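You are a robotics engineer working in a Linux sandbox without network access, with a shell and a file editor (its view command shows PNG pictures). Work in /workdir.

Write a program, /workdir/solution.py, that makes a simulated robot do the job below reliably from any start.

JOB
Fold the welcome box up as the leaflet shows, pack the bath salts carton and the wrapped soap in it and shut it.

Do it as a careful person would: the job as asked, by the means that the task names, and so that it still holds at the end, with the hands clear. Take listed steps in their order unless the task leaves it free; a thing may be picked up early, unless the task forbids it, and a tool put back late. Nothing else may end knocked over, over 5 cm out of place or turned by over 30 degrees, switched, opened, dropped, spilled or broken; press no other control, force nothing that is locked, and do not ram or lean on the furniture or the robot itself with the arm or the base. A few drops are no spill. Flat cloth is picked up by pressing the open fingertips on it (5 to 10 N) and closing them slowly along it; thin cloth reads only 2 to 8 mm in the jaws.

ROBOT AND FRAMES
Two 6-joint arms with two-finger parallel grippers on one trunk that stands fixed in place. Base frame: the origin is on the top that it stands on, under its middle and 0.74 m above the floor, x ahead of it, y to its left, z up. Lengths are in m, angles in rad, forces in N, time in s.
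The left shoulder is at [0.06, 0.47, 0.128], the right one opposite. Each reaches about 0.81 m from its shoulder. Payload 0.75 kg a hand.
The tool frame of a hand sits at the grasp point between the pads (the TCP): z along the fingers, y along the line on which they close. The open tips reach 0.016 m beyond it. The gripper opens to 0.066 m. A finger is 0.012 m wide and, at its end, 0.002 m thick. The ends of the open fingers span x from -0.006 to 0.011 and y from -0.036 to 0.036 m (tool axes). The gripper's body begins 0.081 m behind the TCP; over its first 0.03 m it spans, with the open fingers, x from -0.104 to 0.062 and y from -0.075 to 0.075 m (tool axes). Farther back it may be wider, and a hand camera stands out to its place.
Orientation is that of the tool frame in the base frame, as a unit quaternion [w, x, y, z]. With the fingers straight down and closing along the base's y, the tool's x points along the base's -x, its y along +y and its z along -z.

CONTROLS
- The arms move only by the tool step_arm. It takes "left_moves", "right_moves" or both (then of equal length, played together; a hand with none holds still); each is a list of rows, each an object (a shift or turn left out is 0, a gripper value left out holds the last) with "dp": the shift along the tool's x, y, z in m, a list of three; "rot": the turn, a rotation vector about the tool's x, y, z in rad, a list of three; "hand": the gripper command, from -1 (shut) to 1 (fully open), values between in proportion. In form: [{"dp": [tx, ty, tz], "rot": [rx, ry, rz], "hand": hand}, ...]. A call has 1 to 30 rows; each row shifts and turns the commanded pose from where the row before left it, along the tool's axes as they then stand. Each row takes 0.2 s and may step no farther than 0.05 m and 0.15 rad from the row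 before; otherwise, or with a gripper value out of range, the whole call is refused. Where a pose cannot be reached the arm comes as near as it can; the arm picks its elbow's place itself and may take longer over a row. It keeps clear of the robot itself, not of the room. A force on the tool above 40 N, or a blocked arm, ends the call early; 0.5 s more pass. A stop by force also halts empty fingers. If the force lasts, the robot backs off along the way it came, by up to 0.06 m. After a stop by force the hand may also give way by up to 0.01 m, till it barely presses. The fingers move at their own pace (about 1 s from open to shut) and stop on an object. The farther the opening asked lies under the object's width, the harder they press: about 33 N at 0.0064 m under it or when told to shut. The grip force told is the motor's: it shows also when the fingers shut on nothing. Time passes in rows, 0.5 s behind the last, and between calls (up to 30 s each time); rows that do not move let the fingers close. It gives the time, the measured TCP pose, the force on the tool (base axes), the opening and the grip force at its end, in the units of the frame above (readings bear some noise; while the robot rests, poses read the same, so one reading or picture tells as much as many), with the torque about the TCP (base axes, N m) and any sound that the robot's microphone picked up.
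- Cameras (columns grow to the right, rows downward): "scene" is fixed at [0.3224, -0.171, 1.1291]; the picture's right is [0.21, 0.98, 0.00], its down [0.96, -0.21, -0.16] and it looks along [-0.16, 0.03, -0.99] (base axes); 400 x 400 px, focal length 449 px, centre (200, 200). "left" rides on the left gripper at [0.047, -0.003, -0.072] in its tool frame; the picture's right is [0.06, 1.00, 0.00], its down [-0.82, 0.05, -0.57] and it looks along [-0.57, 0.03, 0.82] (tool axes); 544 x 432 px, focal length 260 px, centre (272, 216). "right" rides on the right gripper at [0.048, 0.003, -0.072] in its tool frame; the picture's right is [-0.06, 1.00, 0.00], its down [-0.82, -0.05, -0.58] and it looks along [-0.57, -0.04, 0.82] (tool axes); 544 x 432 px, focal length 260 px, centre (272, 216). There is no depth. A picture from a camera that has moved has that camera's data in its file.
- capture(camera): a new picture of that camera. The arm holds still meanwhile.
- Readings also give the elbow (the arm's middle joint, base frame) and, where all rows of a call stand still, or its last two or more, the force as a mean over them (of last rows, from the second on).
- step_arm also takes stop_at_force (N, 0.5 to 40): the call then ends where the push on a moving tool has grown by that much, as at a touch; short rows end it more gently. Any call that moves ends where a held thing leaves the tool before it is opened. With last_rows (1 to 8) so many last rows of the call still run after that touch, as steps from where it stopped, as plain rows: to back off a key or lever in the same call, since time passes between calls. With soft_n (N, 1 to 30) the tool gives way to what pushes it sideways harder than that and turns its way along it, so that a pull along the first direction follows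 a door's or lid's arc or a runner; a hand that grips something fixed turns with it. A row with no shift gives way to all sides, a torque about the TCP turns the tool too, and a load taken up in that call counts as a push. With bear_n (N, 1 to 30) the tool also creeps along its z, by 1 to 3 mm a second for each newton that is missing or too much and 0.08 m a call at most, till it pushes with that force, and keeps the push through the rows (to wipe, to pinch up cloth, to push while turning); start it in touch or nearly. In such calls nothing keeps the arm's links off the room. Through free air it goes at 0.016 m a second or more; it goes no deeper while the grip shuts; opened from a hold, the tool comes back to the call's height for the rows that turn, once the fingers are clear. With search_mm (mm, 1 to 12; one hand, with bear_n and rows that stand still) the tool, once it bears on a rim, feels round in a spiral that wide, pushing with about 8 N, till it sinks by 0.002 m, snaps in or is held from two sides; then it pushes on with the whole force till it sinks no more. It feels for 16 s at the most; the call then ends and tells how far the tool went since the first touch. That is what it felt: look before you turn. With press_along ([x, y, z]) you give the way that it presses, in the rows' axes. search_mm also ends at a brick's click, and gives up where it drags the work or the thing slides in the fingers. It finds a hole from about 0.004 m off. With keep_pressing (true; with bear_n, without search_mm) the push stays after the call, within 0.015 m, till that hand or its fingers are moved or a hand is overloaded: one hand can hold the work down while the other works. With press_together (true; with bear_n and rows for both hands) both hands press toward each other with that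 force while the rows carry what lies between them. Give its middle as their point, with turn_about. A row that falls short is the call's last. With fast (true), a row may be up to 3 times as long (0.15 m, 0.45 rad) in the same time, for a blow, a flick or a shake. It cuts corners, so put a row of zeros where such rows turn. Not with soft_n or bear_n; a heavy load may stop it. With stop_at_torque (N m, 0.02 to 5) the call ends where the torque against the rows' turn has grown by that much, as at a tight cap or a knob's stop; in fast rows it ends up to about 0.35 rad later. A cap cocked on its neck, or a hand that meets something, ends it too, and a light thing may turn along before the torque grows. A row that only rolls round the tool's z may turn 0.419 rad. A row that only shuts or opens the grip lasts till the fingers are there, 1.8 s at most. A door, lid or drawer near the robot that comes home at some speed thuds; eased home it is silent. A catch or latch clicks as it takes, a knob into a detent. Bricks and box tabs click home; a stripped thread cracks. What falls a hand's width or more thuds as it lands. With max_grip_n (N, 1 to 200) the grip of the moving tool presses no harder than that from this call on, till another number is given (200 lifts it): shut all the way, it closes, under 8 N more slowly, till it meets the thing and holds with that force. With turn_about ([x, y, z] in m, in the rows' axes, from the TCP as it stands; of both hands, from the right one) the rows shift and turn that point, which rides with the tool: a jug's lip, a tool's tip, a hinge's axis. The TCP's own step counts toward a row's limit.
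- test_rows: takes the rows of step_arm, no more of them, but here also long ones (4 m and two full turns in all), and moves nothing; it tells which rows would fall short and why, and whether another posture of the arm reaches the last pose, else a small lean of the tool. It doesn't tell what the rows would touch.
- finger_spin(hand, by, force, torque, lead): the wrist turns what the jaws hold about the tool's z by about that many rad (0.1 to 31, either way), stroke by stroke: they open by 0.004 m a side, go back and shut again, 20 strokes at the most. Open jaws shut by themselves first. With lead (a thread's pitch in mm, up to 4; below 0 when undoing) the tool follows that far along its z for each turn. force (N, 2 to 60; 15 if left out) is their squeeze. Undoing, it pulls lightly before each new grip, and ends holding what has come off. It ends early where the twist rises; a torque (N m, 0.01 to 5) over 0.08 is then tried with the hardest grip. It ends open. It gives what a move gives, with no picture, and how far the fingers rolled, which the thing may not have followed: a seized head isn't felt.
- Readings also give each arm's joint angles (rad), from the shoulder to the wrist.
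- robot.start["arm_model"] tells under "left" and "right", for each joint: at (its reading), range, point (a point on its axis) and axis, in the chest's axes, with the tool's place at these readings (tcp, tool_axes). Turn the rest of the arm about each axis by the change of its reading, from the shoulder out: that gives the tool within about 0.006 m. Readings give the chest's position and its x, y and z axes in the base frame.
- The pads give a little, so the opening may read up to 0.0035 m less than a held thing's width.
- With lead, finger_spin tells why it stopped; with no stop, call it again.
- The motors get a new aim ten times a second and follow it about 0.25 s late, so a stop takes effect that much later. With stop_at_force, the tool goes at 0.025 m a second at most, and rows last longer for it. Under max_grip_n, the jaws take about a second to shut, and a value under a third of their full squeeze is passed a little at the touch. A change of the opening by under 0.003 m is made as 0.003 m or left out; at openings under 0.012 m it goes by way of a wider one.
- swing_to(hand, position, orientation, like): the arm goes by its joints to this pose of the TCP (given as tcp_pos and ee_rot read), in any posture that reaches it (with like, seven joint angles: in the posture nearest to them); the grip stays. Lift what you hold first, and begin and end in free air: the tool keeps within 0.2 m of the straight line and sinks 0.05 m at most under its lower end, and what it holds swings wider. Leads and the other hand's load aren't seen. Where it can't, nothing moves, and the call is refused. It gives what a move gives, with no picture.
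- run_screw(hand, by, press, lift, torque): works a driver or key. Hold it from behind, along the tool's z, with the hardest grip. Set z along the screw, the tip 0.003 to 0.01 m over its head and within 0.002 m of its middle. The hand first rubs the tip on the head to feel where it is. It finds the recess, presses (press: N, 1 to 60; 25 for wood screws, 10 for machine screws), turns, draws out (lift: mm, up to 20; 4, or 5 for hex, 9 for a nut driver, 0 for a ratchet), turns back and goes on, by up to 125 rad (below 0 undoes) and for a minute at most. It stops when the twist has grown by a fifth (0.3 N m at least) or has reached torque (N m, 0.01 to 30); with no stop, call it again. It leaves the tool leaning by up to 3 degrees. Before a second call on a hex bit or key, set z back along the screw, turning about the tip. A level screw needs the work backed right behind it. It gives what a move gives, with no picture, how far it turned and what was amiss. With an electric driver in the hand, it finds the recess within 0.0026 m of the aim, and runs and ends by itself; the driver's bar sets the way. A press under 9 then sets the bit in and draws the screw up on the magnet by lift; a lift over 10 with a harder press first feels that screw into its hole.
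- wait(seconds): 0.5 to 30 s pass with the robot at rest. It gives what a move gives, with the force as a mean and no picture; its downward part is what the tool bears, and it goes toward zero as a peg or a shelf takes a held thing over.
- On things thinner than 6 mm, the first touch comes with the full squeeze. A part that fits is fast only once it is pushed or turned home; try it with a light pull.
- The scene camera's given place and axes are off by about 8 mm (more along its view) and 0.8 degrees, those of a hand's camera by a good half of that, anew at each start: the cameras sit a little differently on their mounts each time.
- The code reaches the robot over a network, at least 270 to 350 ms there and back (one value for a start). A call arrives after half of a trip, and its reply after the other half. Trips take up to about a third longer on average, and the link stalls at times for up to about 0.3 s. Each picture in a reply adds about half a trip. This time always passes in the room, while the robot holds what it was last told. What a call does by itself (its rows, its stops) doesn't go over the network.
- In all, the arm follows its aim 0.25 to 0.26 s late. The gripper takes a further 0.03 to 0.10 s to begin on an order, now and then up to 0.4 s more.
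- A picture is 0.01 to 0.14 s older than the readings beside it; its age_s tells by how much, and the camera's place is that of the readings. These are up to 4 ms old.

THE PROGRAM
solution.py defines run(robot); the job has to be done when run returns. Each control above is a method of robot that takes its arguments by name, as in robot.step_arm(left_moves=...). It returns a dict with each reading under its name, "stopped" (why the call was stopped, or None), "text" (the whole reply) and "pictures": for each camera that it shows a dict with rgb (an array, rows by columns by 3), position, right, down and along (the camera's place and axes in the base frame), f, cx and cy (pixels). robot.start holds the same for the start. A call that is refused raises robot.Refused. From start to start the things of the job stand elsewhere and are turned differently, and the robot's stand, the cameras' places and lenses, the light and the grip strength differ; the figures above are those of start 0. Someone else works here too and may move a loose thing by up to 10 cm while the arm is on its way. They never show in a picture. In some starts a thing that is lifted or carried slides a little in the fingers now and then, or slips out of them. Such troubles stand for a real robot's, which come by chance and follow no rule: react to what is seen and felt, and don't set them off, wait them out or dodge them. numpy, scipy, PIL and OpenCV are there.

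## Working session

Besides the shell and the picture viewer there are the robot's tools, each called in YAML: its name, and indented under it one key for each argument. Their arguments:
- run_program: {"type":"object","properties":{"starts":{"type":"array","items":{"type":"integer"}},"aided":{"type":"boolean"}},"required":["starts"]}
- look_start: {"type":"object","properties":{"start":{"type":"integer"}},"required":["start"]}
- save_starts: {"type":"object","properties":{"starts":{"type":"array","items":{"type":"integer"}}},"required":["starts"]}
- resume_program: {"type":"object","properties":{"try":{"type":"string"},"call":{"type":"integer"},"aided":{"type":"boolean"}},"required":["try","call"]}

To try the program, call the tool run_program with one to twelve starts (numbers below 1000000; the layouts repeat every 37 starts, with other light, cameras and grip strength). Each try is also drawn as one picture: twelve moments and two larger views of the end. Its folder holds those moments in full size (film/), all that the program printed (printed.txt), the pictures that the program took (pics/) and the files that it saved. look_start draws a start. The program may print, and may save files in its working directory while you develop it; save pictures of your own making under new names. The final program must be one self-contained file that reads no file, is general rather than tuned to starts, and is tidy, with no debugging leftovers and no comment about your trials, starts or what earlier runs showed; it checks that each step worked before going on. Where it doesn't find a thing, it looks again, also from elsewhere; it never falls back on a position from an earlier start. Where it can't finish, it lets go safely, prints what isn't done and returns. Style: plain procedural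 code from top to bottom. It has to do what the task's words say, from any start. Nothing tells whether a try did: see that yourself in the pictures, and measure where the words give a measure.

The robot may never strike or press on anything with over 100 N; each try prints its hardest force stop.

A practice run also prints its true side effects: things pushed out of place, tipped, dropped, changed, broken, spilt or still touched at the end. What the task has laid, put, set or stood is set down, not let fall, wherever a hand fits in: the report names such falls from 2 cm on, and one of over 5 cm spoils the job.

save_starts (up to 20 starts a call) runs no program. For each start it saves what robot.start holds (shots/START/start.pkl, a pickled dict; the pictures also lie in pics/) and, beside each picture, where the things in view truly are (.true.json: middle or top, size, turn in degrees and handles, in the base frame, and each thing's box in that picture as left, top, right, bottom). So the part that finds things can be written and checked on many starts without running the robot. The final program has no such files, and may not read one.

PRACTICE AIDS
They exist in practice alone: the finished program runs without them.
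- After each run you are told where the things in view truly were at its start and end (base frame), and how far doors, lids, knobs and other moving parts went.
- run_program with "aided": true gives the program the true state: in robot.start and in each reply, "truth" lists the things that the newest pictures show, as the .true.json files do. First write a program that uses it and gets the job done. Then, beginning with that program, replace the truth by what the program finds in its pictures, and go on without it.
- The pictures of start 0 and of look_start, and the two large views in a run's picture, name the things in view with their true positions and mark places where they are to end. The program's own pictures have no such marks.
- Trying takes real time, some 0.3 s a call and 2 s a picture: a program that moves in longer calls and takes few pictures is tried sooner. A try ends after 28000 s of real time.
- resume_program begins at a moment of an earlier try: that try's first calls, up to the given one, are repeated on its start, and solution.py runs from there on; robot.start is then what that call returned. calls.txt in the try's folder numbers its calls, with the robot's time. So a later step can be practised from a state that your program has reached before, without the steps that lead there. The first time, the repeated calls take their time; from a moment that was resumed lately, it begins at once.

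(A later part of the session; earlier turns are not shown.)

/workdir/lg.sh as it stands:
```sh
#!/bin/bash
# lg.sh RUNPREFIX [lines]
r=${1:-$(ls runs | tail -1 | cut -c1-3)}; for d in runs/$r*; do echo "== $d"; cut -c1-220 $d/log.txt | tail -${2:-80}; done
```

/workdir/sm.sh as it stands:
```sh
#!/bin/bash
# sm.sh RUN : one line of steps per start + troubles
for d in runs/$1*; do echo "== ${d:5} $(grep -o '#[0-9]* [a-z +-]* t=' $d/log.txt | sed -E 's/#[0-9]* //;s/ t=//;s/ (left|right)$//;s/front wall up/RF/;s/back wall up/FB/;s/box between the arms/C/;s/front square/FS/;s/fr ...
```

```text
truly, parts that move: welcome box left inner wall turns from 90 (shut) to 0 (open) degrees: 0 at the start, -0.2 to 14.4 on the way, 0 at the end; welcome box left lid wing turns from 90 (shut) to 0 (open) degrees: 0 at the start, -0.3 to 0.7 on the way, -0.2 at the end; welcome box left back ear turns from 90 (shut) to 0 (open) degrees: 0 at the start, 0 to 143.6 on the way, 81.9 at the end; welcome box left wall top turns from 90 (shut) to 0 (open) degrees: 0 at the start, -0.1 to 91.4 on the way, 43.8 at the end; welcome box left outer wall turns from 90 (shut) to 0 (open) degrees: -0 at the start, -0.2 to 13.4 on the way, 0 at the end; welcome box tuck flap turns from 90 (shut) to 0 (open) degrees: -0 at the start, -0 to -0 on the way, 0 at the end; welcome box lid turns from 90 (shut) to 0 (open) degrees: -0 at the start, -24.1 to 4.3 on the way, -9.6 at the end; welcome box left front ear turns from 90 (shut) to 0 (open) degrees: -0 at the start, -27.9 to 146.2 on the way, 82.9 at the end

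start 264: the program ran to its end; ended at 1335 s after 784 calls; force stops 0; side effects: none; picture: runs/083_start264/film.png
truly, at the start (base frame, m): welcome box middle [0.076, -0.2, 0.001], turned -105.0 degrees; bath salts carton middle [0.246, 0.149, 0.009], turned -151.0 degrees; welcome box inside top [0.08, -0.201, 0.002], turned -105.0 degrees; wrapped soap middle [0.343, 0.001, 0.009], turned -108.0 degrees; guest shampoo miniature middle [0.44, 0.25, 0.028], turned 171.0 degrees; welcome box right lid wing middle [0.214, -0.34, 0.001], turned to 0.0 degrees (shut 90.0, open 0.0); welcome box tuck flap middle [0.315, -0.265, 0.001], turned to -0.0 degrees (shut 90.0, open 0.0); welcome box right back ear middle [0.128, -0.326, 0.001], turned to 0.0 degrees (shut 90.0, open 0.0); welcome box lid middle [0.238, -0.244, 0.001], turned to -0.0 degrees (shut 90.0, open 0.0); leaflet middle [0.529, -0.168, 0.133], turned -90.0 degrees; welcome box back wall middle [0.158, -0.222, 0.001], turned to -0.0 degrees (shut 90.0, open 0.0); welcome box right inner wall middle [0.03, -0.37, 0.001], turned to 0.0 degrees (shut 90.0, open 0.0); welcome box right wall top middle [0.038, -0.34, 0.001], turned to 0.0 degrees (shut 90.0, open 0.0); welcome box right outer wall middle [0.046, -0.311, 0.001], turned to -0.0 degrees (shut 90.0, open 0.0); welcome box left lid wing middle [0.265, -0.149, 0.001], turned to 0.0 degrees (shut 90.0, open 0.0)
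truly, at the end (base frame, m): welcome box left wall top middle [0.197, 0.084, 0.058], turned to 89.2 degrees (shut 90.0, open 0.0); welcome box right wall top middle [0.188, -0.083, 0.058], turned to 88.3 degrees (shut 90.0, open 0.0); welcome box left lid wing middle [0.195, 0.075, 0.035], turned to 97.9 degrees (shut 90.0, open 0.0); welcome box left outer wall middle [0.197, 0.086, 0.03], turned to 89.6 degrees (shut 90.0, open 0.0); welcome box left inner wall middle [0.196, 0.082, 0.03], turned to 90.8 degrees (shut 90.0, open 0.0); welcome box right lid wing middle [0.187, -0.074, 0.035], turned to 97.1 degrees (shut 90.0, open 0.0); welcome box right outer wall middle [0.187, -0.085, 0.03], turned to 89.5 degrees (shut 90.0, open 0.0); welcome box right inner wall middle [0.188, -0.08, 0.03], turned to 91.0 degrees (shut 90.0, open 0.0); welcome box lid middle [0.192, 0.001, 0.056], turned to 90.8 degrees (shut 90.0, open 0.0); welcome box front wall middle [0.136, 0.004, 0.029], turned to 89.1 degrees (shut 90.0, open 0.0); welcome box back wall middle [0.247, -0.002, 0.03], turned to 91.3 degrees (shut 90.0, open 0.0); guest shampoo miniature middle [0.44, 0.25, 0.028], turned 171.0 degrees
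truly, parts that move: welcome box right lid wing turns from 90 (shut) to 0 (open) degrees: 0 at the start, 0 to 169.3 on the way, 97.1 at the end; welcome box tuck flap turns from 90 (shut) to 0 (open) degrees: -0 at the start, -0 to 122 on the way, 88.7 at the end; welcome box right back ear turns from 90 (shut) to 0 (open) degrees: 0 at the start, -0.5 to 148.5 on the way, 89.5 at the end; welcome box lid turns from 90 (shut) to 0 (open) degrees: -0 at the start, -25.7 to 90.8 on the way, 90.8 at the end; welcome box back wall turns from 90 (shut) to 0 (open) degrees: -0 at the start, -0.1 to 141 on the way, 91.3 at the end; welcome box right inner wall turns from 90 (shut) to 0 (open) degrees: 0 at the start, -7.4 to 96.6 on the way, 91 at the end; welcome box right wall top turns from 90 (shut) to 0 (open) degrees: 0 at the start, -8 to 101.4 on the way, 88.3 at the end; welcome box right outer wall turns from 90 (shut) to 0 (open) degrees: -0 at the start, -16.8 to 90.5 on the way, 89.5 at the end

start 265: the program ran to its end; ended at 1339 s after 805 calls; force stops 0; side effects: none; picture: runs/083_start265/film.png
truly, at the start (base frame, m): welcome box middle [0.126, -0.129, 0.001], turned -76.0 degrees; bath salts carton middle [0.247, 0.272, 0.009], turned 2.0 degrees; welcome box inside top [0.13, -0.128, 0.002], turned -76.0 degrees; wrapped soap middle [0.353, 0.119, 0.009], turned -94.0 degrees; leaflet middle [0.501, -0.212, 0.133], turned -94.0 degrees; welcome box right lid wing middle [0.314, -0.185, 0.001], turned to 0.0 degrees (shut 90.0, open 0.0); welcome box left lid wing middle [0.268, 0.007, 0.001], turned to 0.0 degrees (shut 90.0, open 0.0); welcome box lid middle [0.289, -0.089, 0.001], turned to -0.0 degrees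 (shut 90.0, open 0.0); welcome box right back ear middle [0.232, -0.214, 0.001], turned to 0.0 degrees (shut 90.0, open 0.0); welcome box tuck flap middle [0.367, -0.071, 0.001], turned to -0.0 degrees (shut 90.0, open 0.0); welcome box back wall middle [0.208, -0.109, 0.001], turned to -0.0 degrees (shut 90.0, open 0.0); welcome box left back ear middle [0.181, -0.004, 0.001], turned to 0.0 degrees (shut 90.0, open 0.0); welcome box right outer wall middle [0.153, -0.24, 0.001], turned to -0.0 degrees (shut 90.0, open 0.0); welcome box right wall top middle [0.16, -0.27, 0.001], turned to 0.0 degrees (shut 90.0, open 0.0); welcome box right inner wall middle [0.167, -0.299, 0.001], turned to 0.0 degrees (shut 90.0, open 0.0); welcome box left inner wall middle [0.085, 0.042, 0.001], turned to 0.0 degrees (shut 90.0, open 0.0)
truly, at the end (base frame, m): welcome box left wall top middle [0.201, 0.08, 0.058], turned to 88.7 degrees (shut 90.0, open 0.0); welcome box right wall top middle [0.18, -0.086, 0.058], turned to 90.6 degrees (shut 90.0, open 0.0); welcome box left lid wing middle [0.199, 0.071, 0.035], turned to 99.7 degrees (shut 90.0, open 0.0); welcome box right lid wing middle [0.18, -0.076, 0.035], turned to 99.1 degrees (shut 90.0, open 0.0); welcome box left outer wall middle [0.202, 0.083, 0.03], turned to 89.6 degrees (shut 90.0, open 0.0); welcome box left inner wall middle [0.201, 0.078, 0.03], turned to 91.2 degrees (shut 90.0, open 0.0); welcome box right outer wall middle [0.179, -0.088, 0.03], turned to 89.5 degrees (shut 90.0, open 0.0); welcome box right inner wall middle [0.18, -0.083, 0.03], turned to 89.0 degrees (shut 90.0, open 0.0); welcome box lid middle [0.191, -0.003, 0.056], turned to 90.9 degrees (shut 90.0, open 0.0); welcome box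 front wall middle [0.135, 0.005, 0.029], turned to 89.2 degrees (shut 90.0, open 0.0); welcome box back wall middle [0.246, -0.01, 0.03], turned to 91.2 degrees (shut 90.0, open 0.0); guest shampoo miniature middle [0.44, 0.3, 0.028], turned 171.0 degrees; leaflet middle [0.501, -0.212, 0.133], turned -94.0 degrees
truly, parts that move: welcome box right lid wing turns from 90 (shut) to 0 (open) degrees: 0 at the start, 0 to 172 on the way, 99.1 at the end; welcome box left lid wing turns from 90 (shut) to 0 (open) degrees: 0 at the start, -4.8 to 172 on the way, 99.7 at the end; welcome box lid turns from 90 (shut) to 0 (open) degrees: -0 at the start, -26.9 to 90.9 on the way, 90.9 at the end; welcome box right back ear turns from 90 (shut) to 0 (open) degrees: 0 at the start, -0.6 to 149 on the way, 89.5 at the end; welcome box tuck flap turns from 90 (shut) to 0 (open) degrees: -0 at the start, -5.1 to 121.6 on the way, 88.6 at the end; welcome box back wall turns from 90 (shut) to 0 (open) degrees: -0 at the start, -0.1 to 141.3 on the way, 91.2 at the end; welcome box left back ear turns from 90 (shut) to 0 (open) degrees: 0 at the start, 0 to 147.1 on the way, 89.5 at the end; welcome box right outer wall turns from 90 (shut) to 0 (open) degrees: -0 at the start, -20.8 to 90.5 on the way, 89.5 at the end

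start 267: the program ran to its end; ended at 1250 s after 771 calls; force stops 0; side effects: none; picture: runs/083_start267/film.png
truly, at the start (base frame, m): welcome box middle [0.133, -0.23, 0.001], turned -61.0 degrees; bath salts carton middle [0.155, 0.139, 0.009], turned -76.0 degrees; welcome box inside top [0.137, -0.228, 0.002], turned -61.0 degrees; wrapped soap middle [0.292, 0.096, 0.009], turned -1.0 degrees; guest shampoo miniature middle [0.44, 0.25, 0.028], turned 171.0 degrees; welcome box right back ear middle [0.258, -0.285, 0.001], turned to 0.0 degrees (shut 90.0, open 0.0); welcome box right inner wall middle [0.218, -0.384, 0.001], turned to 0.0 degrees (shut 90.0, open 0.0); welcome box right wall top middle [0.204, -0.358, 0.001], turned to 0.0 degrees (shut 90.0, open 0.0); welcome box right outer wall middle [0.189, -0.331, 0.001], turned to -0.0 degrees (shut 90.0, open 0.0); welcome box right lid wing middle [0.33, -0.235, 0.001], turned to 0.0 degrees (shut 90.0, open 0.0); welcome box back wall middle [0.207, -0.189, 0.001], turned to -0.0 degrees (shut 90.0, open 0.0); welcome box right front ear middle [0.113, -0.365, 0.001], turned to -0.0 degrees (shut 90.0, open 0.0); welcome box lid middle [0.28, -0.149, 0.001], turned to -0.0 degrees (shut 90.0, open 0.0); leaflet middle [0.517, -0.125, 0.133], turned -86.0 degrees; welcome box tuck flap middle [0.351, -0.11, 0.001], turned to -0.0 degrees (shut 90.0, open 0.0); welcome box front wall middle [0.06, -0.271, 0.001], turned to 0.0 degrees (shut 90.0, open 0.0)
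truly, at the end (base frame, m): welcome box right wall top middle [0.18, -0.084, 0.058], turned to 88.5 degrees (shut 90.0, open 0.0); welcome box left wall top middle [0.197, 0.082, 0.058], turned to 88.7 degrees (shut 90.0, open 0.0); welcome box right lid wing middle [0.18, -0.075, 0.035], turned to 97.4 degrees (shut 90.0, open 0.0); welcome box left lid wing middle [0.195, 0.073, 0.035], turned to 98.3 degrees (shut 90.0, open 0.0); welcome box right outer wall middle [0.18, -0.087, 0.03], turned to 89.5 degrees (shut 90.0, open 0.0); welcome box left outer wall middle [0.197, 0.085, 0.03], turned to 89.6 degrees (shut 90.0, open 0.0); welcome box right inner wall middle [0.18, -0.081, 0.03], turned to 90.8 degrees (shut 90.0, open 0.0); welcome box left inner wall middle [0.197, 0.08, 0.03], turned to 91.3 degrees (shut 90.0, open 0.0); welcome box lid middle [0.189, -0.001, 0.056], turned to 91.3 degrees (shut 90.0, open 0.0); welcome box front wall middle [0.132, 0.005, 0.029], turned to 89.5 degrees (shut 90.0, open 0.0); welcome box tuck flap middle [0.135, 0.005, 0.028], turned to 88.2 degrees (shut 90.0, open 0.0); welcome box back wall middle [0.244, -0.006, 0.03], turned to 90.8 degrees (shut 90.0, open 0.0); guest shampoo miniature middle [0.44, 0.25, 0.028], turned 171.0 degrees; leaflet middle [0.517, -0.125, 0.133], turned -86.0 degrees
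truly, parts that move: welcome box right back ear turns from 90 (shut) to 0 (open) degrees: 0 at the start, -0.7 to 150.3 on the way, 89.5 at the end; welcome box right inner wall turns from 90 (shut) to 0 (open) degrees: 0 at the start, -7.5 to 97.6 on the way, 90.8 at the end; welcome box right wall top turns from 90 (shut) to 0 (open) degrees: 0 at the start, -8.2 to 101.2 on the way, 88.5 at the end; welcome box right outer wall turns from 90 (shut) to 0 (open) degrees: -0 at the start, -19.7 to 90.5 on the way, 89.5 at the end; welcome box right lid wing turns from 90 (shut) to 0 (open) degrees: 0 at the start, -0.6 to 169.5 on the way, 97.4 at the end; welcome box back wall turns from 90 (shut) to 0 (open) degrees: -0 at the start, -0.6 to 140.8 on the way, 90.8 at the end; welcome box right front ear turns from 90 (shut) to 0 (open) degrees: -0 at the start, -37.3 to 144.1 on the way, 89.5 at the end; welcome box lid turns from 90 (shut) to 0 (open) degrees: -0 at the start, -24.5 to 91.3 on the way, 91.3 at the end

start 269: the program ran to its end; ended at 1331 s after 833 calls; force stops 0; side effects: none; picture: runs/083_start269/film.png
truly, at the start (base frame, m): welcome box middle [0.158, -0.121, 0.001], turned -127.0 degrees; bath salts carton middle [0.195, 0.097, 0.009], turned -86.0 degrees; welcome box inside top [0.161, -0.124, 0.002], turned -127.0 degrees; wrapped soap middle [0.298, 0.106, 0.009], turned 136.0 degrees; welcome box left inner wall middle [0.263, 0.019, 0.001], turned to 0.0 degrees (shut 90.0, open 0.0); welcome box left wall top middle [0.245, -0.005, 0.001], turned to 0.0 degrees (shut 90.0, open 0.0); guest shampoo miniature middle [0.44, 0.25, 0.028], turned 171.0 degrees; welcome box left outer wall middle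 [0.227, -0.03, 0.001], turned to -0.0 degrees (shut 90.0, open 0.0); welcome box left front ear middle [0.157, 0.015, 0.001], turned to -0.0 degrees (shut 90.0, open 0.0); welcome box left back ear middle [0.289, -0.085, 0.001], turned to 0.0 degrees (shut 90.0, open 0.0); welcome box lid middle [0.292, -0.223, 0.001], turned to -0.0 degrees (shut 90.0, open 0.0); welcome box back wall middle [0.225, -0.172, 0.001], turned to -0.0 degrees (shut 90.0, open 0.0); leaflet middle [0.521, -0.087, 0.133], turned -88.0 degrees; welcome box left lid wing middle [0.352, -0.145, 0.001], turned to 0.0 degrees (shut 90.0, open 0.0); welcome box tuck flap middle [0.355, -0.271, 0.001], turned to -0.0 degrees (shut 90.0, open 0.0); welcome box right lid wing middle [0.233, -0.302, 0.001], turned to 0.0 degrees (shut 90.0, open 0.0)
truly, at the end (base frame, m): welcome box left wall top middle [0.183, 0.087, 0.058], turned to 88.3 degrees (shut 90.0, open 0.0); welcome box right wall top middle [0.178, -0.081, 0.058], turned to 89.3 degrees (shut 90.0, open 0.0); welcome box left lid wing middle [0.182, 0.078, 0.035], turned to 97.9 degrees (shut 90.0, open 0.0); welcome box left outer wall middle [0.183, 0.089, 0.03], turned to 89.6 degrees (shut 90.0, open 0.0); welcome box right lid wing middle [0.177, -0.071, 0.035], turned to 97.7 degrees (shut 90.0, open 0.0); welcome box left inner wall middle [0.183, 0.084, 0.03], turned to 91.7 degrees (shut 90.0, open 0.0); welcome box right outer wall middle [0.178, -0.083, 0.03], turned to 89.5 degrees (shut 90.0, open 0.0); welcome box right inner wall middle [0.178, -0.078, 0.03], turned to 90.1 degrees (shut 90.0, open 0.0); welcome box lid middle [0.18, 0.003, 0.056], turned to 90.8 degrees (shut 90.0, open 0.0); welcome box front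 wall middle [0.124, 0.005, 0.029], turned to 89.1 degrees (shut 90.0, open 0.0); welcome box back wall middle [0.236, 0.001, 0.03], turned to 91.3 degrees (shut 90.0, open 0.0); guest shampoo miniature middle [0.44, 0.25, 0.028], turned 171.0 degrees
truly, parts that move: welcome box left inner wall turns from 90 (shut) to 0 (open) degrees: 0 at the start, -0.1 to 105.1 on the way, 91.7 at the end; welcome box left wall top turns from 90 (shut) to 0 (open) degrees: 0 at the start, -0.1 to 103.7 on the way, 88.3 at the end; welcome box left outer wall turns from 90 (shut) to 0 (open) degrees: -0 at the start, -0.1 to 90.4 on the way, 89.6 at the end; welcome box left front ear turns from 90 (shut) to 0 (open) degrees: -0 at the start, -30.6 to 146.7 on the way, 89.5 at the end; welcome box left back ear turns from 90 (shut) to 0 (open) degrees: 0 at the start, 0 to 146.1 on the way, 89.5 at the end; welcome box lid turns from 90 (shut) to 0 (open) degrees: -0 at the start, -27.2 to 90.8 on the way, 90.8 at the end; welcome box back wall turns from 90 (shut) to 0 (open) degrees: -0 at the start, -0.3 to 140.5 on the way, 91.3 at the end; welcome box left lid wing turns from 90 (shut) to 0 (open) degrees: 0 at the start, -5.4 to 169.9 on the way, 97.9 at the end

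start 270: the program ran to its end; ended at 1453 s after 862 calls; force stops 0; side effects: none; picture: runs/083_start270/film.png
truly, at the start (base frame, m): welcome box middle [0.079, -0.207, 0.001], turned -118.0 degrees; bath salts carton middle [0.186, 0.243, 0.009], turned -24.0 degrees; welcome box inside top [0.082, -0.209, 0.002], turned -118.0 degrees; wrapped soap middle [0.348, 0.073, 0.009], turned 5.0 degrees; welcome box left inner wall middle [0.162, -0.052, 0.001], turned to 0.0 degrees (shut 90.0, open 0.0); welcome box left wall top middle [0.148, -0.079, 0.001], turned to 0.0 degrees (shut 90.0, open 0.0); welcome box left back ear middle [0.203, -0.151, 0.001], turned to 0.0 degrees (shut 90.0, open 0.0); welcome box left outer wall middle [0.133, -0.106, 0.001], turned to -0.0 degrees (shut 90.0, open 0.0); welcome box left lid wing middle [0.275, -0.2, 0.001], turned to 0.0 degrees (shut 90.0, open 0.0); welcome box tuck flap middle [0.298, -0.324, 0.001], turned to -0.0 degrees (shut 90.0, open 0.0); leaflet middle [0.522, -0.223, 0.133], turned -86.0 degrees; welcome box lid middle [0.227, -0.286, 0.001], turned to -0.0 degrees (shut 90.0, open 0.0); welcome box left front ear middle [0.057, -0.072, 0.001], turned to -0.0 degrees (shut 90.0, open 0.0); guest shampoo miniature middle [0.44, 0.25, 0.028], turned 171.0 degrees; welcome box back wall middle [0.153, -0.247, 0.001], turned to -0.0 degrees (shut 90.0, open 0.0); welcome box right lid wing middle [0.182, -0.374, 0.001], turned to 0.0 degrees (shut 90.0, open 0.0)
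truly, at the end (base frame, m): welcome box left wall top middle [0.188, 0.08, 0.058], turned to 89.6 degrees (shut 90.0, open 0.0); welcome box right wall top middle [0.184, -0.087, 0.058], turned to 91.1 degrees (shut 90.0, open 0.0); welcome box left lid wing middle [0.187, 0.07, 0.035], turned to 99.7 degrees (shut 90.0, open 0.0); welcome box right lid wing middle [0.184, -0.078, 0.035], turned to 98.7 degrees (shut 90.0, open 0.0); welcome box left outer wall middle [0.188, 0.082, 0.03], turned to 89.5 degrees (shut 90.0, open 0.0); welcome box right outer wall middle [0.184, -0.09, 0.03], turned to 89.5 degrees (shut 90.0, open 0.0); welcome box left inner wall middle [0.188, 0.077, 0.03], turned to 90.2 degrees (shut 90.0, open 0.0); welcome box right inner wall middle [0.184, -0.085, 0.03], turned to 88.4 degrees (shut 90.0, open 0.0); welcome box lid middle [0.186, -0.004, 0.056], turned to 91.0 degrees (shut 90.0, open 0.0); welcome box front wall middle [0.13, -0.002, 0.029], turned to 89.3 degrees (shut 90.0, open 0.0); welcome box back wall middle [0.241, -0.005, 0.03], turned to 91.1 degrees (shut 90.0, open 0.0); guest shampoo miniature middle [0.44, 0.25, 0.028], turned 171.0 degrees; leaflet middle [0.522, -0.223, 0.133], turned -86.0 degrees
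truly, parts that move: welcome box left inner wall turns from 90 (shut) to 0 (open) degrees: 0 at the start, -0.1 to 96.2 on the way, 90.2 at the end; welcome box left wall top turns from 90 (shut) to 0 (open) degrees: 0 at the start, -0.1 to 103.3 on the way, 89.6 at the end; welcome box left back ear turns from 90 (shut) to 0 (open) degrees: 0 at the start, -0.8 to 146.5 on the way, 89.5 at the end; welcome box left outer wall turns from 90 (shut) to 0 (open) degrees: -0 at the start, -0 to 90.4 on the way, 89.5 at the end; welcome box left lid wing turns from 90 (shut) to 0 (open) degrees: 0 at the start, -4.2 to 172 on the way, 99.7 at the end; welcome box tuck flap turns from 90 (shut) to 0 (open) degrees: -0 at the start, -5.7 to 120.8 on the way, 88.5 at the end; welcome box lid turns from 90 (shut) to 0 (open) degrees: -0 at the start, -24 to 91.1 on the way, 91 at the end; welcome box left front ear turns from 90 (shut) to 0 (open) degrees: -0 at the start, -23.7 to 144.9 on the way, 89.5 at the end
side wall+: no room for the right hand

start 273: the program ran to its end; ended at 1331 s after 813 calls; force stops 0; side effects: none; picture: runs/083_start273/film.png
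truly, at the start (base frame, m): welcome box middle [0.102, -0.184, 0.001], turned -65.0 degrees; bath salts carton middle [0.196, 0.146, 0.009], turned 87.0 degrees; welcome box inside top [0.106, -0.183, 0.002], turned -65.0 degrees; wrapped soap middle [0.293, 0.124, 0.009], turned 3.0 degrees; leaflet middle [0.474, -0.004, 0.133], turned -87.0 degrees; welcome box tuck flap middle [0.328, -0.08, 0.001], turned to -0.0 degrees (shut 90.0, open 0.0); welcome box left lid wing middle [0.215, -0.024, 0.001], turned to 0.0 degrees (shut 90.0, open 0.0); welcome box lid middle [0.255, -0.114, 0.001], turned to -0.0 degrees (shut 90.0, open 0.0); welcome box right back ear middle [0.223, -0.248, 0.001], turned to 0.0 degrees (shut 90.0, open 0.0); welcome box right lid wing middle [0.298, -0.203, 0.001], turned to 0.0 degrees (shut 90.0, open 0.0); welcome box right inner wall middle [0.176, -0.344, 0.001], turned to 0.0 degrees (shut 90.0, open 0.0); welcome box right wall top middle [0.163, -0.316, 0.001], turned to 0.0 degrees (shut 90.0, open 0.0); welcome box left back ear middle [0.132, -0.052, 0.001], turned to 0.0 degrees (shut 90.0, open 0.0); welcome box right outer wall middle [0.15, -0.288, 0.001], turned to -0.0 degrees (shut 90.0, open 0.0); welcome box back wall middle [0.179, -0.149, 0.001], turned to -0.0 degrees (shut 90.0, open 0.0); guest shampoo miniature middle [0.44, 0.3, 0.028], turned 171.0 degrees
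truly, at the end (base frame, m): welcome box left wall top middle [0.192, 0.086, 0.058], turned to 89.3 degrees (shut 90.0, open 0.0); welcome box right wall top middle [0.177, -0.08, 0.058], turned to 88.9 degrees (shut 90.0, open 0.0); welcome box left lid wing middle [0.19, 0.077, 0.035], turned to 98.5 degrees (shut 90.0, open 0.0); welcome box left outer wall middle [0.192, 0.089, 0.03], turned to 89.6 degrees (shut 90.0, open 0.0); welcome box right lid wing middle [0.176, -0.071, 0.035], turned to 99.1 degrees (shut 90.0, open 0.0); welcome box left inner wall middle [0.192, 0.084, 0.03], turned to 90.7 degrees (shut 90.0, open 0.0); welcome box right outer wall middle [0.176, -0.083, 0.03], turned to 89.5 degrees (shut 90.0, open 0.0); welcome box right inner wall middle [0.177, -0.078, 0.03], turned to 90.9 degrees (shut 90.0, open 0.0); welcome box lid middle [0.184, 0.003, 0.056], turned to 90.8 degrees (shut 90.0, open 0.0); welcome box front wall middle [0.128, 0.008, 0.029], turned to 89.1 degrees (shut 90.0, open 0.0); welcome box tuck flap middle [0.13, 0.008, 0.029], turned to 88.7 degrees (shut 90.0, open 0.0); welcome box back wall middle [0.239, -0.002, 0.03], turned to 91.3 degrees (shut 90.0, open 0.0); guest shampoo miniature middle [0.44, 0.3, 0.028], turned 171.0 degrees; leaflet middle [0.474, -0.004, 0.133], turned -87.0 degrees
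truly, parts that move: welcome box tuck flap turns from 90 (shut) to 0 (open) degrees: -0 at the start, -0.2 to 120.9 on the way, 88.7 at the end; welcome box left lid wing turns from 90 (shut) to 0 (open) degrees: 0 at the start, -0.8 to 170.5 on the way, 98.5 at the end; welcome box lid turns from 90 (shut) to 0 (open) degrees: -0 at the start, -25.9 to 90.8 on the way, 90.8 at the end; welcome box right back ear turns from 90 (shut) to 0 (open) degrees: 0 at the start, -0.5 to 149.1 on the way, 89.5 at the end; welcome box right lid wing turns from 90 (shut) to 0 (open) degrees: 0 at the start, 0 to 172 on the way, 99.1 at the end; welcome box right inner wall turns from 90 (shut) to 0 (open) degrees: 0 at the start, -7.5 to 107.4 on the way, 90.9 at the end; welcome box right wall top turns from 90 (shut) to 0 (open) degrees: 0 at the start, -8.2 to 102.8 on the way, 88.9 at the end; welcome box left back ear turns from 90 (shut) to 0 (open) degrees: 0 at the start, 0 to 147.4 on the way, 89.5 at the end

start 277: the program ran to its end; ended at 1490 s after 925 calls; force stops 0; side effects: none; picture: runs/083_start277/film.png
truly, at the start (base frame, m): welcome box middle [0.071, -0.152, 0.001], turned -96.0 degrees; bath salts carton middle [0.16, 0.084, 0.009], turned 109.0 degrees; welcome box inside top [0.075, -0.152, 0.002], turned -96.0 degrees; wrapped soap middle [0.387, 0.046, 0.009], turned 29.0 degrees; leaflet middle [0.523, -0.247, 0.133], turned -89.0 degrees; welcome box right lid wing middle [0.23, -0.266, 0.001], turned to 0.0 degrees (shut 90.0, open 0.0); welcome box tuck flap middle [0.318, -0.176, 0.001], turned to -0.0 degrees (shut 90.0, open 0.0); welcome box right back ear middle [0.143, -0.267, 0.001], turned to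 0.0 degrees (shut 90.0, open 0.0); welcome box lid middle [0.238, -0.168, 0.001], turned to -0.0 degrees (shut 90.0, open 0.0); guest shampoo miniature middle [0.44, 0.25, 0.028], turned 171.0 degrees; welcome box back wall middle [0.155, -0.16, 0.001], turned to -0.0 degrees (shut 90.0, open 0.0); welcome box right inner wall middle [0.054, -0.326, 0.001], turned to 0.0 degrees (shut 90.0, open 0.0); welcome box right wall top middle [0.057, -0.296, 0.001], turned to 0.0 degrees (shut 90.0, open 0.0); welcome box right outer wall middle [0.06, -0.266, 0.001], turned to -0.0 degrees (shut 90.0, open 0.0); welcome box left lid wing middle [0.25, -0.07, 0.001], turned to 0.0 degrees (shut 90.0, open 0.0)
truly, at the end (base frame, m): welcome box left wall top middle [0.184, 0.08, 0.058], turned to 88.9 degrees (shut 90.0, open 0.0); welcome box right wall top middle [0.176, -0.087, 0.058], turned to 88.6 degrees (shut 90.0, open 0.0); welcome box left lid wing middle [0.182, 0.071, 0.035], turned to 98.9 degrees (shut 90.0, open 0.0); welcome box left outer wall middle [0.184, 0.082, 0.03], turned to 89.6 degrees (shut 90.0, open 0.0); welcome box left inner wall middle [0.184, 0.078, 0.03], turned to 91.1 degrees (shut 90.0, open 0.0); welcome box right lid wing middle [0.175, -0.077, 0.035], turned to 99.2 degrees (shut 90.0, open 0.0); welcome box right outer wall middle [0.176, -0.089, 0.03], turned to 89.5 degrees (shut 90.0, open 0.0); welcome box right inner wall middle [0.176, -0.084, 0.03], turned to 91.1 degrees (shut 90.0, open 0.0); welcome box lid middle [0.18, -0.003, 0.056], turned to 90.8 degrees (shut 90.0, open 0.0); welcome box front wall middle [0.123, -0.001, 0.029], turned to 89.2 degrees (shut 90.0, open 0.0); welcome box back wall middle [0.235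, -0.006, 0.03], turned to 91.3 degrees (shut 90.0, open 0.0); guest shampoo miniature middle [0.44, 0.25, 0.028], turned 171.0 degrees
truly, parts that move: welcome box right lid wing turns from 90 (shut) to 0 (open) degrees: 0 at the start, 0 to 172 on the way, 99.2 at the end; welcome box tuck flap turns from 90 (shut) to 0 (open) degrees: -0 at the start, -5.1 to 121 on the way, 88.8 at the end; welcome box right back ear turns from 90 (shut) to 0 (open) degrees: 0 at the start, -1.2 to 148.6 on the way, 89.5 at the end; welcome box lid turns from 90 (shut) to 0 (open) degrees: -0 at the start, -24.7 to 90.8 on the way, 90.8 at the end; welcome box back wall turns from 90 (shut) to 0 (open) degrees: -0 at the start, -0.1 to 140.8 on the way, 91.3 at the end; welcome box right inner wall turns from 90 (shut) to 0 (open) degrees: 0 at the start, -8.4 to 107.8 on the way, 91.1 at the end; welcome box right wall top turns from 90 (shut) to 0 (open) degrees: 0 at the start, -8.9 to 101.9 on the way, 88.6 at the end; welcome box right outer wall turns from 90 (shut) to 0 (open) degrees: -0 at the start, -14.6 to 90.5 on the way, 89.5 at the end
bath salts carton packed: the bath salts carton is no longer where it was
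bath salts carton packed: stopped in row 14 (left hand): the held thing left the tool; the commanded pose is now the measured one
bath salts carton packed: stopped in row 7 (left hand): the held thing left the tool; the commanded pose is now the measured one

start 279: the program ran to its end; ended at 1290 s after 798 calls; force stops 0; side effects: none; picture: runs/083_start279/film.png
truly, at the start (base frame, m): welcome box middle [0.102, -0.21, 0.001], turned -125.0 degrees; bath salts carton middle [0.132, 0.279, 0.009], turned -4.0 degrees; welcome box inside top [0.105, -0.212, 0.002], turned -125.0 degrees; wrapped soap middle [0.287, 0.087, 0.009], turned -176.0 degrees; leaflet middle [0.473, -0.037, 0.133], turned -84.0 degrees; welcome box tuck flap middle [0.306, -0.351, 0.001], turned to -0.0 degrees (shut 90.0, open 0.0); welcome box left lid wing middle [0.298, -0.225, 0.001], turned to 0.0 degrees (shut 90.0, open 0.0); welcome box lid middle [0.24, -0.305, 0.001], turned to -0.0 degrees (shut 90.0, open 0.0); welcome box left inner wall middle [0.202, -0.065, 0.001], turned to 0.0 degrees (shut 90.0, open 0.0); welcome box left back ear middle [0.232, -0.168, 0.001], turned to 0.0 degrees (shut 90.0, open 0.0); welcome box back wall middle [0.172, -0.258, 0.001], turned to -0.0 degrees (shut 90.0, open 0.0); welcome box left wall top middle [0.185, -0.09, 0.001], turned to 0.0 degrees (shut 90.0, open 0.0); welcome box right lid wing middle [0.186, -0.388, 0.001], turned to 0.0 degrees (shut 90.0, open 0.0); welcome box left outer wall middle [0.167, -0.116, 0.001], turned to -0.0 degrees (shut 90.0, open 0.0); welcome box right back ear middle [0.109, -0.346, 0.001], turned to 0.0 degrees (shut 90.0, open 0.0); welcome box left front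 ear middle [0.095, -0.074, 0.001], turned to -0.0 degrees (shut 90.0, open 0.0)
truly, at the end (base frame, m): welcome box left wall top middle [0.183, 0.084, 0.058], turned to 89.4 degrees (shut 90.0, open 0.0); welcome box right wall top middle [0.185, -0.083, 0.058], turned to 88.4 degrees (shut 90.0, open 0.0); welcome box left lid wing middle [0.182, 0.075, 0.035], turned to 98.5 degrees (shut 90.0, open 0.0); welcome box left outer wall middle [0.183, 0.087, 0.03], turned to 89.5 degrees (shut 90.0, open 0.0); welcome box left inner wall middle [0.183, 0.082, 0.03], turned to 90.4 degrees (shut 90.0, open 0.0); welcome box right lid wing middle [0.184, -0.074, 0.035], turned to 97.7 degrees (shut 90.0, open 0.0); welcome box right outer wall middle [0.185, -0.085, 0.03], turned to 89.5 degrees (shut 90.0, open 0.0); welcome box right inner wall middle [0.185, -0.08, 0.03], turned to 91.0 degrees (shut 90.0, open 0.0); welcome box lid middle [0.184, 0.001, 0.056], turned to 90.8 degrees (shut 90.0, open 0.0); welcome box front wall middle [0.127, 0.0, 0.029], turned to 89.1 degrees (shut 90.0, open 0.0); welcome box back wall middle [0.239, 0.001, 0.03], turned to 91.3 degrees (shut 90.0, open 0.0); guest shampoo miniature middle [0.44, 0.25, 0.028], turned 171.0 degrees; leaflet middle [0.473, -0.037, 0.133], turned -84.0 degrees
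truly, parts that move: welcome box tuck flap turns from 90 (shut) to 0 (open) degrees: -0 at the start, -5 to 121.5 on the way, 88.7 at the end; welcome box left lid wing turns from 90 (shut) to 0 (open) degrees: 0 at the start, -1.5 to 171.3 on the way, 98.5 at the end; welcome box lid turns from 90 (shut) to 0 (open) degrees: -0 at the start, -26.8 to 90.8 on the way, 90.8 at the end; welcome box left inner wall turns from 90 (shut) to 0 (open) degrees: 0 at the start, -0.1 to 95.4 on the way, 90.4 at the end; welcome box left back ear turns from 90 (shut) to 0 (open) degrees: 0 at the start, 0 to 146.5 on the way, 89.5 at the end; welcome box back wall turns from 90 (shut) to 0 (open) degrees: -0 at the start, -0.5 to 140.4 on the way, 91.3 at the end; welcome box left wall top turns from 90 (shut) to 0 (open) degrees: 0 at the start, -0.1 to 103 on the way, 89.4 at the end; welcome box right lid wing turns from 90 (shut) to 0 (open) degrees: 0 at the start, 0 to 170.4 on the way, 97.7 at the end

start 280: the program ran to its end; ended at 1340 s after 776 calls; force stops 0; side effects: none; picture: runs/083_start280/film.png
truly, at the start (base frame, m): welcome box middle [0.067, -0.164, 0.001], turned -119.0 degrees; bath salts carton middle [0.151, 0.249, 0.009], turned 121.0 degrees; welcome box inside top [0.071, -0.166, 0.002], turned -119.0 degrees; wrapped soap middle [0.328, 0.15, 0.009], turned -42.0 degrees; welcome box left lid wing middle [0.264, -0.16, 0.001], turned to 0.0 degrees (shut 90.0, open 0.0); welcome box tuck flap middle [0.285, -0.284, 0.001], turned to -0.0 degrees (shut 90.0, open 0.0); welcome box lid middle [0.214, -0.245, 0.001], turned to -0.0 degrees (shut 90.0, open 0.0); welcome box left inner wall middle [0.152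, -0.011, 0.001], turned to 0.0 degrees (shut 90.0, open 0.0); leaflet middle [0.528, -0.262, 0.133], turned -91.0 degrees; welcome box left back ear middle [0.192, -0.11, 0.001], turned to 0.0 degrees (shut 90.0, open 0.0); welcome box left wall top middle [0.137, -0.037, 0.001], turned to 0.0 degrees (shut 90.0, open 0.0); welcome box back wall middle [0.141, -0.205, 0.001], turned to -0.0 degrees (shut 90.0, open 0.0); welcome box left outer wall middle [0.123, -0.064, 0.001], turned to -0.0 degrees (shut 90.0, open 0.0); welcome box right lid wing middle [0.168, -0.333, 0.001], turned to 0.0 degrees (shut 90.0, open 0.0); welcome box right back ear middle [0.088, -0.299, 0.001], turned to 0.0 degrees (shut 90.0, open 0.0); welcome box left front ear middle [0.047, -0.03, 0.001], turned to -0.0 degrees (shut 90.0, open 0.0)
truly, at the end (base frame, m): welcome box left wall top middle [0.184, 0.075, 0.058], turned to 89.3 degrees (shut 90.0, open 0.0); welcome box right wall top middle [0.172, -0.092, 0.058], turned to 87.7 degrees (shut 90.0, open 0.0); welcome box left lid wing middle [0.182, 0.066, 0.035], turned to 99.3 degrees (shut 90.0, open 0.0); welcome box left outer wall middle [0.184, 0.078, 0.03], turned to 89.6 degrees (shut 90.0, open 0.0); welcome box right lid wing middle [0.172, -0.082, 0.035], turned to 98.4 degrees (shut 90.0, open 0.0); welcome box left inner wall middle [0.183, 0.073, 0.03], turned to 90.7 degrees (shut 90.0, open 0.0); welcome box right outer wall middle [0.172, -0.094, 0.03], turned to 89.5 degrees (shut 90.0, open 0.0); welcome box right inner wall middle [0.172, -0.089, 0.03], turned to 91.9 degrees (shut 90.0, open 0.0); welcome box lid middle [0.178, -0.008, 0.056], turned to 90.8 degrees (shut 90.0, open 0.0); welcome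 box front wall middle [0.122, -0.004, 0.029], turned to 89.1 degrees (shut 90.0, open 0.0); welcome box back wall middle [0.233, -0.012, 0.03], turned to 91.3 degrees (shut 90.0, open 0.0); guest shampoo miniature middle [0.44, 0.25, 0.028], turned 171.0 degrees
truly, parts that move: welcome box left lid wing turns from 90 (shut) to 0 (open) degrees: 0 at the start, -4 to 172 on the way, 99.3 at the end; welcome box tuck flap turns from 90 (shut) to 0 (open) degrees: -0 at the start, -4.5 to 121.2 on the way, 88.8 at the end; welcome box lid turns from 90 (shut) to 0 (open) degrees: -0 at the start, -23.7 to 90.8 on the way, 90.8 at the end; welcome box left inner wall turns from 90 (shut) to 0 (open) degrees: 0 at the start, -0.1 to 103.5 on the way, 90.7 at the end; welcome box left back ear turns from 90 (shut) to 0 (open) degrees: 0 at the start, 0 to 147.3 on the way, 89.5 at the end; welcome box left wall top turns from 90 (shut) to 0 (open) degrees: 0 at the start, -0.1 to 103.7 on the way, 89.3 at the end; welcome box back wall turns from 90 (shut) to 0 (open) degrees: -0 at the start, -0.5 to 140.4 on the way, 91.3 at the end; welcome box left outer wall turns from 90 (shut) to 0 (open) degrees: -0 at the start, -1 to 90.4 on the way, 89.6 at the end
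```

```bash
cd /workdir && ./sm.sh 083 && ./lg.sh 083_start262 60 && grep -h mem runs/083*/log.txt | cut -c1-80; ls -la runs/083_start262
```

```text
== 083_start260 RF RF RF RF RF FB FB C front fe- be- fe+ be+ S- S+ pB pW w- w+ tuck q- q+ L end  t=1367
== 083_start261 RF RF RF RF FB FB C C front fe- be- fe+ be+ S- C S+ pB fB pB pW w- w+ tuck q- q+ L end  t=1385
== 083_start262 RF RF RF RF FB FB C C front fe- be- fe+ be+ S- S- C S- S- C S- S-  t=1312
775 stopped
== 083_start264 RF RF RF RF FB FB C front fe- be- fe+ be+ S- S+ pB pW w- w+ tuck q- q+ L end  t=1334
== 083_start265 RF RF RF RF FB FB C front fe- be- fe+ be+ S- S+ pB pW w- w+ tuck q- q+ L end  t=1337
== 083_start267 RF RF RF RF FB FB C front fe- be- fe+ be+ S- S+ pB pW w- w+ tuck q- q+ L end  t=1248
== 083_start269 RF RF RF RF RF FB FB C C front fe- be- C fe+ be+ S- S+ pB pW w- w+ tuck q- q+ L end  t=1330
== 083_start270 RF RF RF RF RF FB FB C C front fe- be- fe+ be+ S- S+ C S+ pB pW w- w+ tuck q- q+ L end  t=1451
502   PRINT side wall+: no room for the right hand do_job fold_side approach 
== 083_start273 RF RF RF RF RF FB FB C front fe- be- fe+ be+ S- S+ pB pW w- w+ tuck q- q+ L end  t=1329
== 083_start277 RF RF RF RF RF FB FB C front fe- be- fe+ be+ S- S+ pB fB pB fB pB fB pB pW w- w+ tuck q- q+ L end  t=1489
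556   PRINT bath salts carton packed: the bath salts carton is no longer where it was do_job pack put reach_for 
== 083_start279 RF RF RF FB FB C C front fe- be- fe+ be+ S- C S+ pB pW w- w+ tuck q- q+ L end  t=1288
== 083_start280 RF RF RF RF FB FB C front fe- be- fe+ be+ S- S+ pB pW w- w+ tuck q- q+ L end  t=1338
== runs/083_start262
59 ready [ 0.038 -0.194 -2.001] edge -0.081 {'b': array([0.209, 0.242, 0.117]), 'w': array([ 0.322,  0.091, -0.617])}
59 #0 front wall up t=84 cpu=17 p22
81   look 0.51 (38,-193,-115) err(-0,-0,0) F=0/0
81 #1 front wall up t=140 cpu=31 p27
104   look 0.51 (38,-194,-115) err(0,0,0) F=0/0
104 #2 front wall up t=186 cpu=39 p32
117   FORCE right [-1.7, -5.3, 19.3]
126   look 0.49 (-6,-205,-114) err(0,0,-0) F=0/0
126 #3 front wall up t=217 cpu=42 p37
142   look 0.49 (-5,-205,-114) err(-0,1,0) F=54/55
142 #4 back wall up t=248 cpu=45 p42
158   look 0.53 (74,-153,-119) err(-0,1,1) F=52/53 B=0/-0
158 #5 back wall up t=278 cpu=52 p47
195   look 0.52 (75,-154,-119) err(-1,-0,-0) F=57/57 B=68
195 #6 box between the arms t=353 cpu=57 p52
217   look 0.47 (150,-51,-100) err(-1,-1,0)
217 #7 box between the arms t=394 cpu=60 p57
242   look 0.45 (187,-1,-90) err(-1,-1,-0)
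242 #8 front left t=439 cpu=64 p62
278   look 0.49 (187,-2,-90) err(-1,-1,-0) F=90/91 fe+=-13/-11 fe-=-12/-11
278 #9 front ear- left t=495 cpu=67 p67
310   look 0.48 (187,-3,-90) err(-2,-1,1) fe-=84/83
310 #10 back ear- left t=551 cpu=71 p72
340   look 0.50 (187,-4,-90) err(-1,-1,1) be-=84/82
340 #11 front ear+ right t=604 cpu=75 p77
372   look 0.50 (187,-4,-90) err(-1,-1,-0) fe+=80/82
372 #12 back ear+ right t=659 cpu=79 p82
403   look 0.50 (187,-3,-90) err(-1,-1,-0) be+=86/86
403 #13 side wall- left t=715 cpu=84 p87
423   look 0.53 (191,-1,-93) err(0,-0,0) B=88/86 L=-9/-7
424   FORCE right [3.1, -1.7, 21.3]
471   look 0.49 (190,-18,-90) err(-2,-1,-0) B=71 o-=-8/0 r-=81/41 i-=97/-0
471 #14 side wall- left t=821 cpu=92 p95
491   look 0.50 (191,-18,-91) err(-1,-1,0) B=88/87 be+=84/88
492   FORCE right [1.2, -5.5, 23.7]
537   look 0.50 (193,-38,-90) err(0,-1,1) B=68 o-=6 r-=77/39 i-=106/0
537 #15 box between the arms t=930 cpu=102 p103
555   look 0.49 (187,-0,-90) err(0,-1,1) o-=8/0 r-=77/39 i-=106/0
555 #16 side wall- left t=962 cpu=105 p108
575   look 0.52 (191,2,-93) err(-0,-1,1) B=92/90 L=-13/-11
623   look 0.50 (192,-16,-91) err(-0,-1,1) B=68 o-=7 r-=72/43 i-=108/-0
623 #17 side wall- left t=1067 cpu=113 p116
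643   look 0.52 (196,-16,-93) err(0,-0,0) B=90/89 be+=91/87 o-=2
644   FORCE right [1.5, -2.8, 20.7]
689   look 0.49 (197,-35,-92) err(-0,-2,1) B=69 L=-9 be+=85/86 o-=6 r-=80/41 i-=102/-0
689 #18 box between the arms t=1172 cpu=123 p124
707   look 0.49 (189,-2,-90) err(0,-1,1) o-=7/0 r-=82/41 i-=102/-0
707 #19 side wall- left t=1205 cpu=127 p129
727   look 0.51 (191,-1,-92) err(0,-1,1) B=90/88
728   FORCE right [1.6, -2.9, 21.7]
775   look 0.49 (192,-19,-91) err(0,-1,1) B=68 L=-9 o-=6 r-=80/44 i-=103/0
775 #20 side wall- left t=1312 cpu=136 p137
775 stopped
796 #23 end t=1367 cpu=108 p140 mem 493
865 #26 end t=1385 cpu=113 p156 mem 522
784 #22 end t=1334 cpu=109 p135 mem 522
805 #22 end t=1337 cpu=112 p138 mem 522
771 #22 end t=1248 cpu=101 p135 mem 522
833 #25 end t=1330 cpu=117 p150 mem 522
862 #26 end t=1451 cpu=115 p155 mem 522
813 #23 end t=1329 cpu=106 p146 mem 496
925 #29 end t=1489 cpu=129 p176 mem 522
798 #23 end t=1288 cpu=103 p140 mem 496
776 #22 end t=1338 cpu=116 p135 mem 495
total 15840
drwxr-xr-x   4 agent agent     4096 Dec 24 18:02 .
drwxr-xr-x 188 agent agent     4096 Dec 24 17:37 ..
-rw-r--r--   1 agent agent    16121 Jan  1  1970 calls.txt
drwxr-xr-x   2 agent agent     4096 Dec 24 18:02 film
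-rw-r--r--   1 agent agent  1161697 Jan  1  1970 film.png
-rw-r--r--   1 agent agent 14911439 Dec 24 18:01 log.pkl
-rw-r--r--   1 agent agent     2664 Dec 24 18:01 log.txt
drwxr-xr-x   2 agent agent    12288 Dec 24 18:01 pics
-rw-r--r--   1 agent agent        0 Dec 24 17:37 printed.txt
-rw-r--r--   1 agent agent    95072 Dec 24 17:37 solution.py
```

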